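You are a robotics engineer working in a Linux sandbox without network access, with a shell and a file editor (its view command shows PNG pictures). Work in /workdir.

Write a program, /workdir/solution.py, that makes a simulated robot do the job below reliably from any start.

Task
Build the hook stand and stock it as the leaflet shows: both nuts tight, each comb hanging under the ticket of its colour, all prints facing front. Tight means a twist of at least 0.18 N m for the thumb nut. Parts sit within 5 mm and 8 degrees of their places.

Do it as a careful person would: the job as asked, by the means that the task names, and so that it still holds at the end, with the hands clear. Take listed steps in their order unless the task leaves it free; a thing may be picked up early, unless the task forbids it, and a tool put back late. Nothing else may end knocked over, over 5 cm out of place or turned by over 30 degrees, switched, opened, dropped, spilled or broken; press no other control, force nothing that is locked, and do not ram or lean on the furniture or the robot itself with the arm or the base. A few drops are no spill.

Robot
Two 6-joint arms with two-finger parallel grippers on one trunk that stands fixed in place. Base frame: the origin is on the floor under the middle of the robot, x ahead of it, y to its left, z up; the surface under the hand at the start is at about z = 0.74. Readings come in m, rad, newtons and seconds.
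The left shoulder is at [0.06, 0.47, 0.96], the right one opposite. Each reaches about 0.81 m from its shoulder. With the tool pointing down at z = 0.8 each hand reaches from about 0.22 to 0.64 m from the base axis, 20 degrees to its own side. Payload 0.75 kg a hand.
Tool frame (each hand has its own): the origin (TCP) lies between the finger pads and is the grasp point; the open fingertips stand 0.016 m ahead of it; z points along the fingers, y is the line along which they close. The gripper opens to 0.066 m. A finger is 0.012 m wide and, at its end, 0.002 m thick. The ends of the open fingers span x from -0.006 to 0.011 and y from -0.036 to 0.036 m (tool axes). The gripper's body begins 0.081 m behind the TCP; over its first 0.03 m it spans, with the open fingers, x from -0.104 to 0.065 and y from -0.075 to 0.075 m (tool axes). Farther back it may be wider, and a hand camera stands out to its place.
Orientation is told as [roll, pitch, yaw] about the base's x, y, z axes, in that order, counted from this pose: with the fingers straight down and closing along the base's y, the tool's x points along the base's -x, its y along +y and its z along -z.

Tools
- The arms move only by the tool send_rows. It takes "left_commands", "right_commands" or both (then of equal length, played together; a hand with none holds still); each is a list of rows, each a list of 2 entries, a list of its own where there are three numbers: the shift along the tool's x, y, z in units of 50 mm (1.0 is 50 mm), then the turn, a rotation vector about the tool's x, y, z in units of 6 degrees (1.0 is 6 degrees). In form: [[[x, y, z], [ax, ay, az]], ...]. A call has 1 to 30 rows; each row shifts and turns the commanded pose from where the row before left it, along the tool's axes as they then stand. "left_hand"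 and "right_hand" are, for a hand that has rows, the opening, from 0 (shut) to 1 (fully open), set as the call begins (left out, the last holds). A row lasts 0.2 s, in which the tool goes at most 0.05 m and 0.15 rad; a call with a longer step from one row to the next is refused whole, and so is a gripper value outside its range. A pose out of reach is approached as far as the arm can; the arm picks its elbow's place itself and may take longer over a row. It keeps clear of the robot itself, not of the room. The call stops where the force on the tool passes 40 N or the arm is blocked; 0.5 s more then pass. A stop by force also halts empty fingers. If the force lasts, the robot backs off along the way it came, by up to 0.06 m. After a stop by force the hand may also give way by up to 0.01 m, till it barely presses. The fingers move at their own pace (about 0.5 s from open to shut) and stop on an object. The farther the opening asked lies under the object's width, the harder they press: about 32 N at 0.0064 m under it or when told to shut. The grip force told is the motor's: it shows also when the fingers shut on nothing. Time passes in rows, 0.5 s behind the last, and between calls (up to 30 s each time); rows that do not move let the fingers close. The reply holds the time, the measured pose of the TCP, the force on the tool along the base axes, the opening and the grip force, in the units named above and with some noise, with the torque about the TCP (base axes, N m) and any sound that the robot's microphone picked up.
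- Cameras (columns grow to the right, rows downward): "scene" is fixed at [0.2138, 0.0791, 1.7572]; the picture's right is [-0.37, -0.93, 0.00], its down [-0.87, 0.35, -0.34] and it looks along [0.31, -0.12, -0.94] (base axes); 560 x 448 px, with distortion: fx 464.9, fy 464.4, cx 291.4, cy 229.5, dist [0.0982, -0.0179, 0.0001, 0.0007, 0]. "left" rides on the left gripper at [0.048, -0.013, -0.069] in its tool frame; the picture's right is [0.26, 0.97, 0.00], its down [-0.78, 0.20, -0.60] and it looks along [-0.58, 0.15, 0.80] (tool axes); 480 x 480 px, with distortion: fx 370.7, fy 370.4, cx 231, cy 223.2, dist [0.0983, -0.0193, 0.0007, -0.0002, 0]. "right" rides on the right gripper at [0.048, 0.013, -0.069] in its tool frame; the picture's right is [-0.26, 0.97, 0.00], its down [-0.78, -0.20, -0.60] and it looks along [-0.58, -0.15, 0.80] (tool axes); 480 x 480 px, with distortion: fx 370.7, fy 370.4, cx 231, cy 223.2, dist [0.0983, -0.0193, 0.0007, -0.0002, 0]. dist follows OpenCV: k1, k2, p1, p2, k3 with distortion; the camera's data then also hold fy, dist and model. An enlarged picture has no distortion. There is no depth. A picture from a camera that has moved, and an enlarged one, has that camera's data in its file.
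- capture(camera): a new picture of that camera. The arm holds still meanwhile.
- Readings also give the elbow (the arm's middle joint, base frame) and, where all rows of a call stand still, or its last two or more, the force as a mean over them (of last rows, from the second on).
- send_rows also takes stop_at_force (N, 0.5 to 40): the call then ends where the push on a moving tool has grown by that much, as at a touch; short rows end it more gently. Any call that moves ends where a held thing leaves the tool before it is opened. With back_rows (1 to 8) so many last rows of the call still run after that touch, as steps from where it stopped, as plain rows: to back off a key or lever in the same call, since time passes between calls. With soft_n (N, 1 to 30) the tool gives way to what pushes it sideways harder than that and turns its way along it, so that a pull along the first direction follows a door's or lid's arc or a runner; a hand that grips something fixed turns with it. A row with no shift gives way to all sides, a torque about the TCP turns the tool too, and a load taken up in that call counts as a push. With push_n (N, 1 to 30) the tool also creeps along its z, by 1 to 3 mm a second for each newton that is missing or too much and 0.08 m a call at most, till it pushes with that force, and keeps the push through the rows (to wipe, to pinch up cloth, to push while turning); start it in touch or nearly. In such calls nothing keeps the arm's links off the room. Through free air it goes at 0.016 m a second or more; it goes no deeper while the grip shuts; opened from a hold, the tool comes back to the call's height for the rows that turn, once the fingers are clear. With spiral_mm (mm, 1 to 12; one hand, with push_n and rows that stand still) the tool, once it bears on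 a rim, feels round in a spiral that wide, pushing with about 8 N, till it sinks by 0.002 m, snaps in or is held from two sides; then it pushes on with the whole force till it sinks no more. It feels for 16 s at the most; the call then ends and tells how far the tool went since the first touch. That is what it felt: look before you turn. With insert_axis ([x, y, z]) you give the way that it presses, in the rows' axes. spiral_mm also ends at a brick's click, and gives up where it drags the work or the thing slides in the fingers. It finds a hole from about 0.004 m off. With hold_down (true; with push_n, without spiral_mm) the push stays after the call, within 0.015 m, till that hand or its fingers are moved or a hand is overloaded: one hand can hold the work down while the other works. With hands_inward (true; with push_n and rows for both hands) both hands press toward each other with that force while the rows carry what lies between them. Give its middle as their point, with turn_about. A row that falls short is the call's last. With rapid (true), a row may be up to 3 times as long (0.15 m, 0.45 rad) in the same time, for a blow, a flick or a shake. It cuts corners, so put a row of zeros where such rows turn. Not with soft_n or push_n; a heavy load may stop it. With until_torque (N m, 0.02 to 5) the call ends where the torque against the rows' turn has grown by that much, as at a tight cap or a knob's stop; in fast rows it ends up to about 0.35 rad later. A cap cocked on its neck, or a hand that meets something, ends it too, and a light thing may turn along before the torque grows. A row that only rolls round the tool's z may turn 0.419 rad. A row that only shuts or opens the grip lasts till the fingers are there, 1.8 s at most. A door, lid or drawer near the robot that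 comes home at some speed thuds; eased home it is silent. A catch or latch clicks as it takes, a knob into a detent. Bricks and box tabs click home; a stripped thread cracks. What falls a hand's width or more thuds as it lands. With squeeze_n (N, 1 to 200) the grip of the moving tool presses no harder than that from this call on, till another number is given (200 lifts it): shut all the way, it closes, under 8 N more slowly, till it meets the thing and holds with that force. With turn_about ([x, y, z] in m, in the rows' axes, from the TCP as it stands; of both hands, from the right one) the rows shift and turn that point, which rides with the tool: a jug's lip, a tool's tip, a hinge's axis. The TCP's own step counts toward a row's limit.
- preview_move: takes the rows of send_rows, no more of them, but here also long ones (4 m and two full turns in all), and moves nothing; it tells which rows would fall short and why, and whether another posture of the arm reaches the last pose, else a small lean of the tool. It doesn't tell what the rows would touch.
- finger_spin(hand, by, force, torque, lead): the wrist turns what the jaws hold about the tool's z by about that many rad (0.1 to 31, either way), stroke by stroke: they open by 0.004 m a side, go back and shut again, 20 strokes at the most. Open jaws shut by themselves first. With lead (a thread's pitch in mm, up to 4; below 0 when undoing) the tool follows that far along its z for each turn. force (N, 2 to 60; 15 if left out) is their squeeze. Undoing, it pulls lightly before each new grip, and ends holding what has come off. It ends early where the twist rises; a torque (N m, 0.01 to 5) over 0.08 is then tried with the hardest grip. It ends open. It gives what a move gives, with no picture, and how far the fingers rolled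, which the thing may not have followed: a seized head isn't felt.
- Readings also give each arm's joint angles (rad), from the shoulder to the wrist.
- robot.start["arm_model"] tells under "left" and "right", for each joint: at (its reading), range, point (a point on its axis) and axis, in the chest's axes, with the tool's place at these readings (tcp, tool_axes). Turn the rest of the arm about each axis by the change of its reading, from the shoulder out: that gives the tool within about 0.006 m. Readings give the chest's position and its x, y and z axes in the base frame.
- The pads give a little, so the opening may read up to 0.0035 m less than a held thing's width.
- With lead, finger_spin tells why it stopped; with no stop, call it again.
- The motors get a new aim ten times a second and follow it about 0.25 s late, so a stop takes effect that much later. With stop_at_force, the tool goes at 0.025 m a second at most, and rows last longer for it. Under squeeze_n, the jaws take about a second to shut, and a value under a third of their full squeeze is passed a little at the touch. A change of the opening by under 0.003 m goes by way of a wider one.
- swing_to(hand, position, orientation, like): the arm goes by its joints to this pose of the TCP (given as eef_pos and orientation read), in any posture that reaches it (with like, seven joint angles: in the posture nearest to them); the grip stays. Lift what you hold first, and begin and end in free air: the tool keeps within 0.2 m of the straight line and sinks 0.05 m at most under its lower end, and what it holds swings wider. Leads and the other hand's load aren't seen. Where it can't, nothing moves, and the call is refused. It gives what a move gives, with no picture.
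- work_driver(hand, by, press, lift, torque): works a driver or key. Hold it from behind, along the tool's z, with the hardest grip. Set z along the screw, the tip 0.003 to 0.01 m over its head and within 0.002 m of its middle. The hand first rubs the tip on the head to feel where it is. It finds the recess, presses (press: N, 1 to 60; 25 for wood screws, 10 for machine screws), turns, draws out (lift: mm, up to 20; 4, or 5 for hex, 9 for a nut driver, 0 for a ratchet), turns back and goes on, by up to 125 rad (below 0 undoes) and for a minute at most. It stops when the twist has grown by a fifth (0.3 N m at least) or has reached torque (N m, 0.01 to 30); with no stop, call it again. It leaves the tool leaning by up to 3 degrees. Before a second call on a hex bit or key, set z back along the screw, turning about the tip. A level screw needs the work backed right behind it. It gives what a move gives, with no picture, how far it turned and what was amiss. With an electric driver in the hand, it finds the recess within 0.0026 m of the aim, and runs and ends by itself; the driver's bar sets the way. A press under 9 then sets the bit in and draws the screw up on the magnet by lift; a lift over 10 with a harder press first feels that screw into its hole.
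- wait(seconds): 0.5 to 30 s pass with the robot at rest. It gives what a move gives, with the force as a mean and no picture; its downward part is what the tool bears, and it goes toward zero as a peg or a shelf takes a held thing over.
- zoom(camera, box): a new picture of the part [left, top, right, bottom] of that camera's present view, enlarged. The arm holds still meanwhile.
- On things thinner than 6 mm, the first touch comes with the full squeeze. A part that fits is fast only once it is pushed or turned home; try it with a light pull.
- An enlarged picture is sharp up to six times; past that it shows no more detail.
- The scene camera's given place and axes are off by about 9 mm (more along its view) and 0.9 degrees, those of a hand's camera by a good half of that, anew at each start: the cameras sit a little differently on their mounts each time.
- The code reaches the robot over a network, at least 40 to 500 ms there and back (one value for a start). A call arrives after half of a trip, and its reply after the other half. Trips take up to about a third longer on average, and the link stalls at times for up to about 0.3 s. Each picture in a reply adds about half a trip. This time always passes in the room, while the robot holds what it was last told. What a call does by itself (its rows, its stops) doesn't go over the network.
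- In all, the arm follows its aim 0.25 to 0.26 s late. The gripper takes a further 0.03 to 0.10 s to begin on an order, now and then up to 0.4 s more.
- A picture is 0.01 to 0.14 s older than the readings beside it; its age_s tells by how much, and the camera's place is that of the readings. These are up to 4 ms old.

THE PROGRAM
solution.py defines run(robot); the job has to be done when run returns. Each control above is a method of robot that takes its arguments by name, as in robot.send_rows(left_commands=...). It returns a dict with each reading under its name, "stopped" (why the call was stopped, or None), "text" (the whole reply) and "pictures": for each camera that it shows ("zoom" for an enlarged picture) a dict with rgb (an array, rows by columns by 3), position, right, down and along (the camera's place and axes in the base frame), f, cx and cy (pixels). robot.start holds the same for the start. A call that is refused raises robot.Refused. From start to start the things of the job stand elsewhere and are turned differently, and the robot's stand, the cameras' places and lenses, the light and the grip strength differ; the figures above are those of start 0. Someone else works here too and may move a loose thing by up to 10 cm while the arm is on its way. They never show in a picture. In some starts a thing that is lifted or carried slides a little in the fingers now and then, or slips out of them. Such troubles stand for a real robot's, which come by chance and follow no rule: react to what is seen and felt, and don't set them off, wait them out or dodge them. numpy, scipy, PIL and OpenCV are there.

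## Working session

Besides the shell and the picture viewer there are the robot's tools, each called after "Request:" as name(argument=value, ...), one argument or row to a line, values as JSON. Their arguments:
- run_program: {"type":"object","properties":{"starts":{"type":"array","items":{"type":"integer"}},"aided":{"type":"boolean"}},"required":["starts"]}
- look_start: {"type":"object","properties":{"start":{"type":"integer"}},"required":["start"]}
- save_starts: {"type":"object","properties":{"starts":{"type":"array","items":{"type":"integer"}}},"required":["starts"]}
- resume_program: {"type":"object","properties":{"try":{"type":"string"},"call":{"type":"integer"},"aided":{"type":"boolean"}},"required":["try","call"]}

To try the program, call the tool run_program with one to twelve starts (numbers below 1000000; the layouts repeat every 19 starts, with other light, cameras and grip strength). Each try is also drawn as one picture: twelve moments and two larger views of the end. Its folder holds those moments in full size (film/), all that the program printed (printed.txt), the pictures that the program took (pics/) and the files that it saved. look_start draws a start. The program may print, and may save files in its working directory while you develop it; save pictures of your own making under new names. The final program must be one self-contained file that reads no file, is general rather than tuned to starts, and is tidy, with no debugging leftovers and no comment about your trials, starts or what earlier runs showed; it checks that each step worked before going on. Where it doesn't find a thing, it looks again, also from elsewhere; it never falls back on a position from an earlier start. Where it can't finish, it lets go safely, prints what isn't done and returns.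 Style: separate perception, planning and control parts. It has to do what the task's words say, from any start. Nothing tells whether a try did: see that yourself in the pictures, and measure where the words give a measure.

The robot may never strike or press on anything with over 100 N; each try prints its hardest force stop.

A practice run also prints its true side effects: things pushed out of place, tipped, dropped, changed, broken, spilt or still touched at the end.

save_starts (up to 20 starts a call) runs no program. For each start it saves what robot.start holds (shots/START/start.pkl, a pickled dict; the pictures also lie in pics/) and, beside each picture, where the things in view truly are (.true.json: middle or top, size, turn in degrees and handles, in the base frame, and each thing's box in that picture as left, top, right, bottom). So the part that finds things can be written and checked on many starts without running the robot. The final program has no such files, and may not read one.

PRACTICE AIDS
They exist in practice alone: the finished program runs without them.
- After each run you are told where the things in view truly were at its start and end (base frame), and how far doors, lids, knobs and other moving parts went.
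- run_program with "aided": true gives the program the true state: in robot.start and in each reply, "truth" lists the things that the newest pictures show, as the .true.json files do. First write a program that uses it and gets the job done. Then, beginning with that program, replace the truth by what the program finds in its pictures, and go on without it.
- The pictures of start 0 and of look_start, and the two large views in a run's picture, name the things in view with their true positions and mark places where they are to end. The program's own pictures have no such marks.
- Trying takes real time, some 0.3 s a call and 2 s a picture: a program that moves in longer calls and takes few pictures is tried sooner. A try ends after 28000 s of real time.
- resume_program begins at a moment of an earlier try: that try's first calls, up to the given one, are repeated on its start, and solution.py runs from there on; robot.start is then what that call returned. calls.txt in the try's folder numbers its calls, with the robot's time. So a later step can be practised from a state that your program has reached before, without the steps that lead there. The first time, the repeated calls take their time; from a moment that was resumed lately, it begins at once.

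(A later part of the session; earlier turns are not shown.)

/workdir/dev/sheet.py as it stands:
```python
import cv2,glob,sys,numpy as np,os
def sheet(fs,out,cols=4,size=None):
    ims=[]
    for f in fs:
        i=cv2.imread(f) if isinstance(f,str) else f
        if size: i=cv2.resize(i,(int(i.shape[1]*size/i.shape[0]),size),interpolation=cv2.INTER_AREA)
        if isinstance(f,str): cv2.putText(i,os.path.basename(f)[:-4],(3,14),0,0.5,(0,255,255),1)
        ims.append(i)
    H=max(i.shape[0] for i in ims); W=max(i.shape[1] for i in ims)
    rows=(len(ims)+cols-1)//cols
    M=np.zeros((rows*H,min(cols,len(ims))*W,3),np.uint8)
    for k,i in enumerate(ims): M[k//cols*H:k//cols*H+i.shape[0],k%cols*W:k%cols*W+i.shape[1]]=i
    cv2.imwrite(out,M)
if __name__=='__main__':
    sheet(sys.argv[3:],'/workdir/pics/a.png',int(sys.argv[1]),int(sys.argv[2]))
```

View /workdir/pics/a.png

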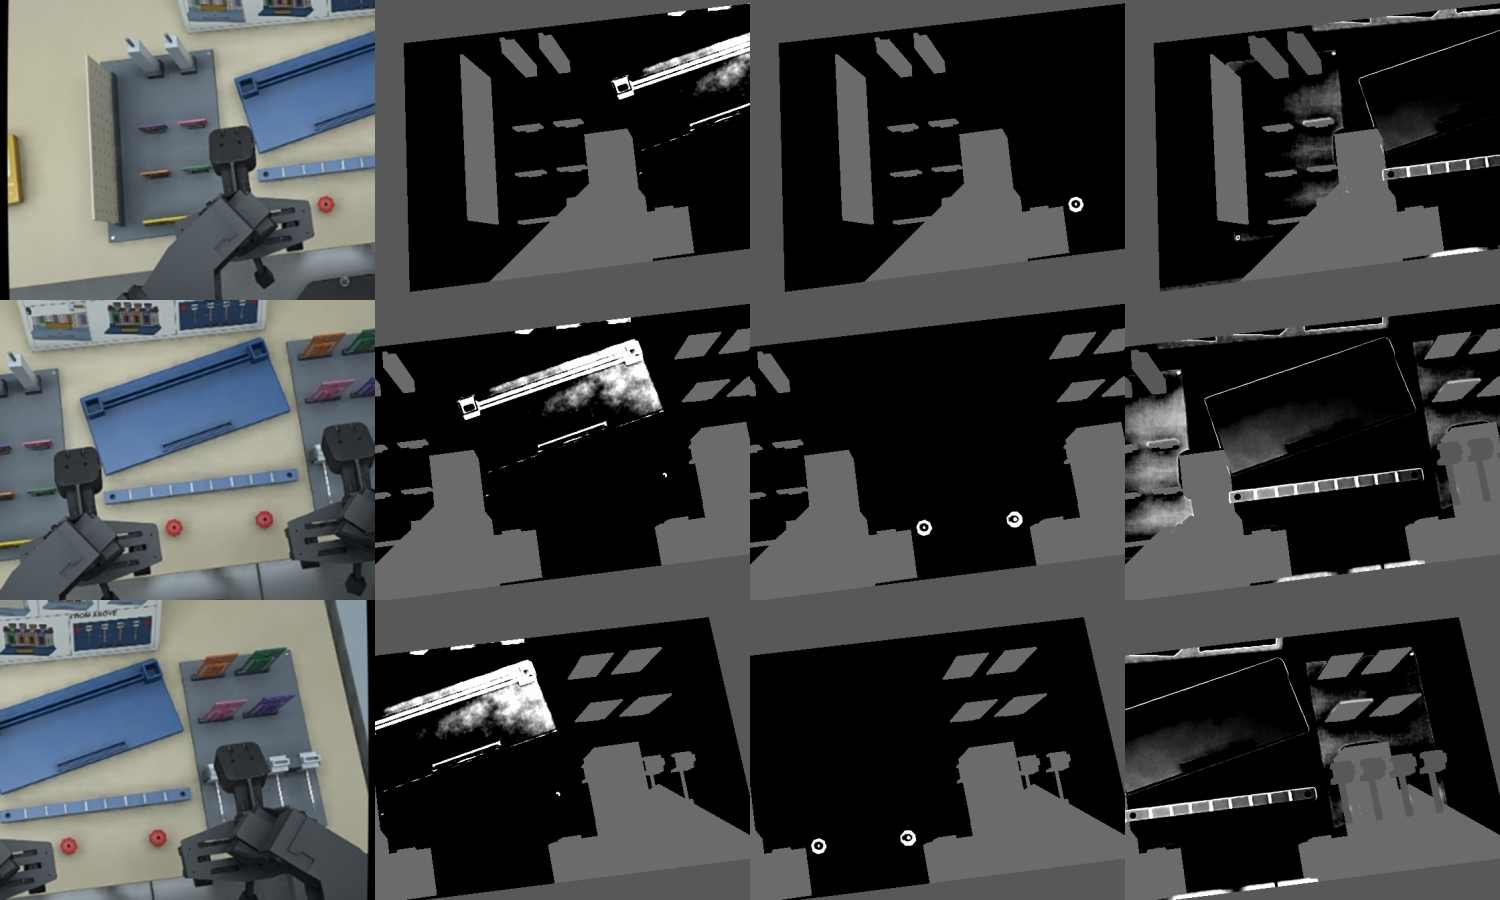

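Request:
run_program(
  starts=[1,3,5,7,10,14,15,16],
  aided=true,
)

```text
start 1: the program ran to its end; ended at 7 s after 6 calls; force stops 0; side effects: none; picture: runs/011_start1/film.png
truly, at the start (base frame, m): hook stand base middle [0.464, -0.115, 0.762], turned -89.0 degrees; upright middle [0.555, 0.145, 0.829], turned -90.0 degrees; upright middle [0.555, 0.205, 0.829], turned -90.0 degrees; dotted back panel middle [0.42, 0.28, 0.812], turned 0.0 degrees; hook bar middle [0.358, -0.092, 0.751], turned 92.0 degrees; display hook middle [0.334, -0.333, 0.779], turned -90.0 degrees; green comb middle [0.547, -0.435, 0.801], turned -90.0 degrees; green ticket middle [0.365, 0.14, 0.766], turned -90.0 degrees; display hook middle [0.334, -0.385, 0.779], turned -90.0 degrees; pink comb middle [0.467, -0.355, 0.801], turned -90.0 degrees; pink ticket middle [0.445, 0.14, 0.766], turned -90.0 degrees; display hook middle [0.334, -0.437, 0.779], turned -90.0 degrees; orange comb middle [0.547, -0.355, 0.801], turned -90.0 degrees; orange ticket middle [0.365, 0.21, 0.766], turned -90.0 degrees; display hook middle [0.334, -0.489, 0.779], turned -90.0 degrees; purple comb middle [0.467, -0.435, 0.801], turned -90.0 degrees
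truly, at the end (base frame, m): hook stand base middle [0.464, -0.115, 0.762], turned -89.0 degrees; upright middle [0.555, 0.145, 0.829], turned -90.0 degrees; upright middle [0.555, 0.205, 0.829], turned -90.0 degrees; dotted back panel middle [0.42, 0.28, 0.812], turned 0.0 degrees; hook bar middle [0.358, -0.092, 0.751], turned 92.0 degrees; display hook middle [0.334, -0.333, 0.779], turned -90.0 degrees; green comb middle [0.547, -0.435, 0.801], turned -90.0 degrees; green ticket middle [0.365, 0.14, 0.766], turned -90.0 degrees; display hook middle [0.334, -0.385, 0.779], turned -90.0 degrees; pink comb middle [0.467, -0.355, 0.801], turned -90.0 degrees; pink ticket middle [0.445, 0.14, 0.766], turned -90.0 degrees; display hook middle [0.334, -0.437, 0.779], turned -90.0 degrees; orange comb middle [0.547, -0.355, 0.801], turned -90.0 degrees; orange ticket middle [0.365, 0.21, 0.766], turned -90.0 degrees; display hook middle [0.334, -0.489, 0.779], turned -90.0 degrees; purple comb middle [0.467, -0.435, 0.801], turned -90.0 degrees
[2 6s 3r] CHECKPOINT 2 parked
[6 6s 8r] kit [373.1 -95.8 740.   -0.1   0. ]

start 3: the program ran to its end; ended at 8 s after 6 calls; force stops 0; side effects: none; picture: runs/011_start3/film.png
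truly, at the start (base frame, m): hook stand base middle [0.602, -0.107, 0.762], turned -90.0 degrees; upright middle [0.655, 0.145, 0.829], turned -90.0 degrees; upright middle [0.655, 0.205, 0.829], turned -90.0 degrees; dotted back panel middle [0.52, 0.28, 0.812], turned 0.0 degrees; hook bar middle [0.454, -0.099, 0.751], turned -92.0 degrees; display hook middle [0.43, -0.287, 0.751], turned 112.0 degrees; green comb middle [0.647, -0.435, 0.801], turned -90.0 degrees; green ticket middle [0.465, 0.14, 0.766], turned -90.0 degrees; display hook middle [0.434, -0.385, 0.779], turned -90.0 degrees; pink comb middle [0.567, -0.355, 0.801], turned -90.0 degrees; pink ticket middle [0.545, 0.14, 0.766], turned -90.0 degrees; display hook middle [0.434, -0.437, 0.779], turned -90.0 degrees; orange comb middle [0.647, -0.355, 0.801], turned -90.0 degrees; orange ticket middle [0.465, 0.21, 0.766], turned -90.0 degrees; display hook middle [0.434, -0.489, 0.779], turned -90.0 degrees; purple comb middle [0.567, -0.435, 0.801], turned -90.0 degrees
truly, at the end (base frame, m): hook stand base middle [0.602, -0.107, 0.762], turned -90.0 degrees; upright middle [0.655, 0.145, 0.829], turned -90.0 degrees; upright middle [0.655, 0.205, 0.829], turned -90.0 degrees; dotted back panel middle [0.52, 0.28, 0.812], turned 0.0 degrees; hook bar middle [0.454, -0.099, 0.751], turned -92.0 degrees; display hook middle [0.43, -0.287, 0.751], turned 112.0 degrees; green comb middle [0.647, -0.435, 0.801], turned -90.0 degrees; green ticket middle [0.465, 0.14, 0.766], turned -90.0 degrees; display hook middle [0.434, -0.385, 0.779], turned -90.0 degrees; pink comb middle [0.567, -0.355, 0.801], turned -90.0 degrees; pink ticket middle [0.545, 0.14, 0.766], turned -90.0 degrees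; display hook middle [0.434, -0.437, 0.779], turned -90.0 degrees; orange comb middle [0.647, -0.355, 0.801], turned -90.0 degrees; orange ticket middle [0.465, 0.21, 0.766], turned -90.0 degrees; display hook middle [0.434, -0.489, 0.779], turned -90.0 degrees; purple comb middle [0.567, -0.435, 0.801], turned -90.0 degrees
[2 6s 3r] CHECKPOINT 2 parked
[6 6s 10r] kit [470.1 -97.5 740.    0.4   0. ]

start 5: the program ran to its end; ended at 8 s after 6 calls; force stops 0; side effects: none; picture: runs/011_start5/film.png
truly, at the start (base frame, m): hook stand base middle [0.507, -0.008, 0.762], turned -80.0 degrees; upright middle [0.605, 0.245, 0.829], turned -90.0 degrees; upright middle [0.605, 0.305, 0.829], turned -90.0 degrees; dotted back panel middle [0.47, 0.38, 0.812], turned 0.0 degrees; hook bar middle [0.292, -0.134, 0.751], turned -88.0 degrees; display hook middle [0.384, -0.233, 0.779], turned -90.0 degrees; green comb middle [0.597, -0.335, 0.801], turned -90.0 degrees; green ticket middle [0.415, 0.24, 0.766], turned -90.0 degrees; display hook middle [0.384, -0.285, 0.779], turned -90.0 degrees; pink comb middle [0.517, -0.255, 0.801], turned -90.0 degrees; pink ticket middle [0.495, 0.24, 0.766], turned -90.0 degrees; display hook middle [0.384, -0.337, 0.779], turned -90.0 degrees; orange comb middle [0.597, -0.255, 0.801], turned -90.0 degrees; orange ticket middle [0.415, 0.31, 0.766], turned -90.0 degrees; display hook middle [0.384, -0.389, 0.779], turned -90.0 degrees; purple comb middle [0.517, -0.335, 0.801], turned -90.0 degrees
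truly, at the end (base frame, m): hook stand base middle [0.507, -0.008, 0.762], turned -80.0 degrees; upright middle [0.605, 0.245, 0.829], turned -90.0 degrees; upright middle [0.605, 0.305, 0.829], turned -90.0 degrees; dotted back panel middle [0.47, 0.38, 0.812], turned 0.0 degrees; hook bar middle [0.292, -0.134, 0.751], turned -88.0 degrees; display hook middle [0.384, -0.233, 0.779], turned -90.0 degrees; green comb middle [0.597, -0.335, 0.801], turned -90.0 degrees; green ticket middle [0.415, 0.24, 0.766], turned -90.0 degrees; display hook middle [0.384, -0.285, 0.779], turned -90.0 degrees; pink comb middle [0.517, -0.255, 0.801], turned -90.0 degrees; pink ticket middle [0.495, 0.24, 0.766], turned -90.0 degrees; display hook middle [0.384, -0.337, 0.779], turned -90.0 degrees; orange comb middle [0.597, -0.255, 0.801], turned -90.0 degrees; orange ticket middle [0.415, 0.31, 0.766], turned -90.0 degrees; display hook middle [0.384, -0.389, 0.779], turned -90.0 degrees; purple comb middle [0.517, -0.335, 0.801], turned -90.0 degrees
[2 6s 3r] CHECKPOINT 2 parked
[6 6s 9r] kit [407.   -9.5 740.   -0.6   0. ]

start 7: the program ran to its end; ended at 8 s after 6 calls; force stops 0; side effects: none; picture: runs/011_start7/film.png
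truly, at the start (base frame, m): hook stand base middle [0.562, 0.026, 0.762], turned 93.0 degrees; upright middle [0.605, 0.245, 0.829], turned -90.0 degrees; upright middle [0.605, 0.305, 0.829], turned -90.0 degrees; dotted back panel middle [0.47, 0.38, 0.812], turned 0.0 degrees; hook bar middle [0.453, -0.014, 0.751], turned -91.0 degrees; display hook middle [0.384, -0.233, 0.779], turned -90.0 degrees; green comb middle [0.597, -0.335, 0.801], turned -90.0 degrees; green ticket middle [0.415, 0.24, 0.766], turned -90.0 degrees; display hook middle [0.384, -0.285, 0.779], turned -90.0 degrees; pink comb middle [0.517, -0.255, 0.801], turned -90.0 degrees; pink ticket middle [0.495, 0.24, 0.766], turned -90.0 degrees; display hook middle [0.384, -0.337, 0.779], turned -90.0 degrees; orange comb middle [0.597, -0.255, 0.801], turned -90.0 degrees; orange ticket middle [0.415, 0.31, 0.766], turned -90.0 degrees; display hook middle [0.384, -0.389, 0.779], turned -90.0 degrees; purple comb middle [0.517, -0.335, 0.801], turned -90.0 degrees
truly, at the end (base frame, m): hook stand base middle [0.562, 0.026, 0.762], turned 93.0 degrees; upright middle [0.605, 0.245, 0.829], turned -90.0 degrees; upright middle [0.605, 0.305, 0.829], turned -90.0 degrees; dotted back panel middle [0.47, 0.38, 0.812], turned 0.0 degrees; hook bar middle [0.453, -0.014, 0.751], turned -91.0 degrees; display hook middle [0.384, -0.233, 0.779], turned -90.0 degrees; green comb middle [0.597, -0.335, 0.801], turned -90.0 degrees; green ticket middle [0.415, 0.24, 0.766], turned -90.0 degrees; display hook middle [0.384, -0.285, 0.779], turned -90.0 degrees; pink comb middle [0.517, -0.255, 0.801], turned -90.0 degrees; pink ticket middle [0.495, 0.24, 0.766], turned -90.0 degrees; display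 hook middle [0.384, -0.337, 0.779], turned -90.0 degrees; orange comb middle [0.597, -0.255, 0.801], turned -90.0 degrees; orange ticket middle [0.415, 0.31, 0.766], turned -90.0 degrees; display hook middle [0.384, -0.389, 0.779], turned -90.0 degrees; purple comb middle [0.517, -0.335, 0.801], turned -90.0 degrees
[2 7s 3r] CHECKPOINT 2 parked
[6 7s 10r] kit [411.7  -5.4 740.   -0.4   0. ]

start 10: the program ran to its end; ended at 8 s after 6 calls; force stops 0; side effects: none; picture: runs/011_start10/film.png
truly, at the start (base frame, m): hook stand base middle [0.549, 0.094, 0.762], turned 87.0 degrees; upright middle [0.605, 0.345, 0.829], turned -90.0 degrees; upright middle [0.605, 0.405, 0.829], turned -90.0 degrees; dotted back panel middle [0.47, 0.48, 0.812], turned 0.0 degrees; hook bar middle [0.411, 0.098, 0.751], turned -100.0 degrees; display hook middle [0.384, -0.133, 0.779], turned -90.0 degrees; green comb middle [0.597, -0.235, 0.801], turned -90.0 degrees; green ticket middle [0.415, 0.34, 0.766], turned -90.0 degrees; display hook middle [0.384, -0.185, 0.779], turned -90.0 degrees; pink comb middle [0.517, -0.155, 0.801], turned -90.0 degrees; pink ticket middle [0.495, 0.34, 0.766], turned -90.0 degrees; display hook middle [0.384, -0.237, 0.779], turned -90.0 degrees; orange comb middle [0.597, -0.155, 0.801], turned -90.0 degrees; orange ticket middle [0.415, 0.41, 0.766], turned -90.0 degrees; display hook middle [0.384, -0.289, 0.779], turned -90.0 degrees; purple comb middle [0.517, -0.235, 0.801], turned -90.0 degrees
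truly, at the end (base frame, m): hook stand base middle [0.549, 0.094, 0.762], turned 87.0 degrees; upright middle [0.605, 0.345, 0.829], turned -90.0 degrees; upright middle [0.605, 0.405, 0.829], turned -90.0 degrees; dotted back panel middle [0.47, 0.48, 0.812], turned 0.0 degrees; hook bar middle [0.411, 0.098, 0.751], turned -100.0 degrees; display hook middle [0.384, -0.133, 0.779], turned -90.0 degrees; green comb middle [0.597, -0.235, 0.801], turned -90.0 degrees; green ticket middle [0.415, 0.34, 0.766], turned -90.0 degrees; display hook middle [0.384, -0.185, 0.779], turned -90.0 degrees; pink comb middle [0.517, -0.155, 0.801], turned -90.0 degrees; pink ticket middle [0.495, 0.34, 0.766], turned -90.0 degrees; display hook middle [0.384, -0.237, 0.779], turned -90.0 degrees; orange comb middle [0.597, -0.155, 0.801], turned -90.0 degrees; orange ticket middle [0.415, 0.41, 0.766], turned -90.0 degrees; display hook middle [0.384, -0.289, 0.779], turned -90.0 degrees; purple comb middle [0.517, -0.235, 0.801], turned -90.0 degrees
[2 7s 3r] CHECKPOINT 2 parked
[6 7s 10r] kit [420.6  90.7 740.    0.3   0. ]

start 14: the program ran to its end; ended at 8 s after 6 calls; force stops 0; side effects: none; picture: runs/011_start14/film.png
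truly, at the start (base frame, m): hook stand base middle [0.518, 0.08, 0.762], turned 88.0 degrees; upright middle [0.605, 0.345, 0.829], turned -90.0 degrees; upright middle [0.605, 0.405, 0.829], turned -90.0 degrees; dotted back panel middle [0.47, 0.48, 0.812], turned 0.0 degrees; hook bar middle [0.292, 0.094, 0.751], turned 90.0 degrees; display hook middle [0.384, -0.133, 0.779], turned -90.0 degrees; green comb middle [0.597, -0.235, 0.801], turned -90.0 degrees; green ticket middle [0.415, 0.34, 0.766], turned -90.0 degrees; display hook middle [0.384, -0.185, 0.779], turned -90.0 degrees; pink comb middle [0.517, -0.155, 0.801], turned -90.0 degrees; pink ticket middle [0.495, 0.34, 0.766], turned -90.0 degrees; display hook middle [0.384, -0.237, 0.779], turned -90.0 degrees; orange comb middle [0.597, -0.155, 0.801], turned -90.0 degrees; orange ticket middle [0.415, 0.41, 0.766], turned -90.0 degrees; display hook middle [0.384, -0.289, 0.779], turned -90.0 degrees; purple comb middle [0.517, -0.235, 0.801], turned -90.0 degrees
truly, at the end (base frame, m): hook stand base middle [0.518, 0.08, 0.762], turned 88.0 degrees; upright middle [0.605, 0.345, 0.829], turned -90.0 degrees; upright middle [0.605, 0.405, 0.829], turned -90.0 degrees; dotted back panel middle [0.47, 0.48, 0.812], turned 0.0 degrees; hook bar middle [0.292, 0.094, 0.751], turned 90.0 degrees; display hook middle [0.384, -0.133, 0.779], turned -90.0 degrees; green comb middle [0.597, -0.235, 0.801], turned -90.0 degrees; green ticket middle [0.415, 0.34, 0.766], turned -90.0 degrees; display hook middle [0.384, -0.185, 0.779], turned -90.0 degrees; pink comb middle [0.517, -0.155, 0.801], turned -90.0 degrees; pink ticket middle [0.495, 0.34, 0.766], turned -90.0 degrees; display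 hook middle [0.384, -0.237, 0.779], turned -90.0 degrees; orange comb middle [0.597, -0.155, 0.801], turned -90.0 degrees; orange ticket middle [0.415, 0.41, 0.766], turned -90.0 degrees; display hook middle [0.384, -0.289, 0.779], turned -90.0 degrees; purple comb middle [0.517, -0.235, 0.801], turned -90.0 degrees
[2 7s 4r] CHECKPOINT 2 parked
[6 7s 11r] kit [409.1 112.4 740.   -0.    0. ]

start 15: the program ran to its end; ended at 9 s after 6 calls; force stops 0; side effects: none; picture: runs/011_start15/film.png
truly, at the start (base frame, m): hook stand base middle [0.594, -0.056, 0.762], turned -85.0 degrees; upright middle [0.655, 0.195, 0.829], turned -90.0 degrees; upright middle [0.655, 0.255, 0.829], turned -90.0 degrees; dotted back panel middle [0.52, 0.33, 0.812], turned 0.0 degrees; hook bar middle [0.458, -0.063, 0.751], turned -91.0 degrees; display hook middle [0.434, -0.283, 0.779], turned -90.0 degrees; green comb middle [0.647, -0.385, 0.801], turned -90.0 degrees; green ticket middle [0.465, 0.19, 0.766], turned -90.0 degrees; display hook middle [0.434, -0.335, 0.779], turned -90.0 degrees; pink comb middle [0.567, -0.305, 0.801], turned -90.0 degrees; pink ticket middle [0.545, 0.19, 0.766], turned -90.0 degrees; display hook middle [0.434, -0.387, 0.779], turned -90.0 degrees; orange comb middle [0.647, -0.305, 0.801], turned -90.0 degrees; orange ticket middle [0.465, 0.26, 0.766], turned -90.0 degrees; display hook middle [0.421, -0.518, 0.754], turned 75.0 degrees; purple comb middle [0.567, -0.385, 0.801], turned -90.0 degrees
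truly, at the end (base frame, m): hook stand base middle [0.594, -0.056, 0.762], turned -85.0 degrees; upright middle [0.655, 0.195, 0.829], turned -90.0 degrees; upright middle [0.655, 0.255, 0.829], turned -90.0 degrees; dotted back panel middle [0.52, 0.33, 0.812], turned 0.0 degrees; hook bar middle [0.458, -0.063, 0.751], turned -91.0 degrees; display hook middle [0.434, -0.283, 0.779], turned -90.0 degrees; green comb middle [0.647, -0.385, 0.801], turned -90.0 degrees; green ticket middle [0.465, 0.19, 0.766], turned -90.0 degrees; display hook middle [0.434, -0.335, 0.779], turned -90.0 degrees; pink comb middle [0.567, -0.305, 0.801], turned -90.0 degrees; pink ticket middle [0.545, 0.19, 0.766], turned -90.0 degrees; display hook middle [0.434, -0.387, 0.779], turned -90.0 degrees; orange comb middle [0.647, -0.305, 0.801], turned -90.0 degrees; orange ticket middle [0.465, 0.26, 0.766], turned -90.0 degrees; display hook middle [0.421, -0.518, 0.754], turned 75.0 degrees; purple comb middle [0.567, -0.385, 0.801], turned -90.0 degrees
[2 7s 4r] CHECKPOINT 2 parked
[6 7s 11r] kit [480.9 -54.4 740.   -0.5   0. ]

start 16: the program ran to its end; ended at 11 s after 6 calls; force stops 0; side effects: none; picture: runs/011_start16/film.png
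truly, at the start (base frame, m): hook stand base middle [0.591, -0.103, 0.762], turned -92.0 degrees; upright middle [0.605, 0.145, 0.829], turned -90.0 degrees; upright middle [0.605, 0.205, 0.829], turned -90.0 degrees; dotted back panel middle [0.47, 0.28, 0.812], turned 0.0 degrees; hook bar middle [0.425, -0.1, 0.751], turned -92.0 degrees; display hook middle [0.384, -0.333, 0.779], turned -90.0 degrees; green comb middle [0.597, -0.435, 0.801], turned -90.0 degrees; green ticket middle [0.415, 0.14, 0.766], turned -90.0 degrees; display hook middle [0.384, -0.385, 0.779], turned -90.0 degrees; pink comb middle [0.517, -0.355, 0.801], turned -90.0 degrees; pink ticket middle [0.495, 0.14, 0.766], turned -90.0 degrees; display hook middle [0.405, -0.442, 0.774], turned 77.0 degrees; orange comb middle [0.597, -0.355, 0.801], turned -90.0 degrees; orange ticket middle [0.415, 0.21, 0.766], turned -90.0 degrees; display hook middle [0.384, -0.489, 0.779], turned -90.0 degrees; purple comb middle [0.517, -0.435, 0.801], turned -90.0 degrees
truly, at the end (base frame, m): hook stand base middle [0.591, -0.103, 0.762], turned -92.0 degrees; upright middle [0.605, 0.145, 0.829], turned -90.0 degrees; upright middle [0.605, 0.205, 0.829], turned -90.0 degrees; dotted back panel middle [0.47, 0.28, 0.812], turned 0.0 degrees; hook bar middle [0.425, -0.1, 0.751], turned -92.0 degrees; display hook middle [0.384, -0.333, 0.779], turned -90.0 degrees; green comb middle [0.597, -0.435, 0.801], turned -90.0 degrees; green ticket middle [0.415, 0.14, 0.766], turned -90.0 degrees; display hook middle [0.384, -0.385, 0.779], turned -90.0 degrees; pink comb middle [0.517, -0.355, 0.801], turned -90.0 degrees; pink ticket middle [0.495, 0.14, 0.766], turned -90.0 degrees; display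 hook middle [0.405, -0.442, 0.774], turned 77.0 degrees; orange comb middle [0.597, -0.355, 0.801], turned -90.0 degrees; orange ticket middle [0.415, 0.21, 0.766], turned -90.0 degrees; display hook middle [0.384, -0.489, 0.779], turned -90.0 degrees; purple comb middle [0.517, -0.435, 0.801], turned -90.0 degrees
[2 8s 3r] CHECKPOINT 2 parked
[6 8s 12r] kit [438.8 -80.2 740.   -0.7   0. ]
```

```bash
cd /workdir && ls runs/011_start16/pics | grep png && rm -f pics/a.png && python3 dev/sheet.py 4 360 $(for s in 3 7 15 16; do ls runs/011_start$s/pics/00[3-6]*.png; done)
```

```text
000_left.png
000_right.png
000_scene.png
004_scene.png
005_zoom.png
006_zoom.png
007_zoom.png
```

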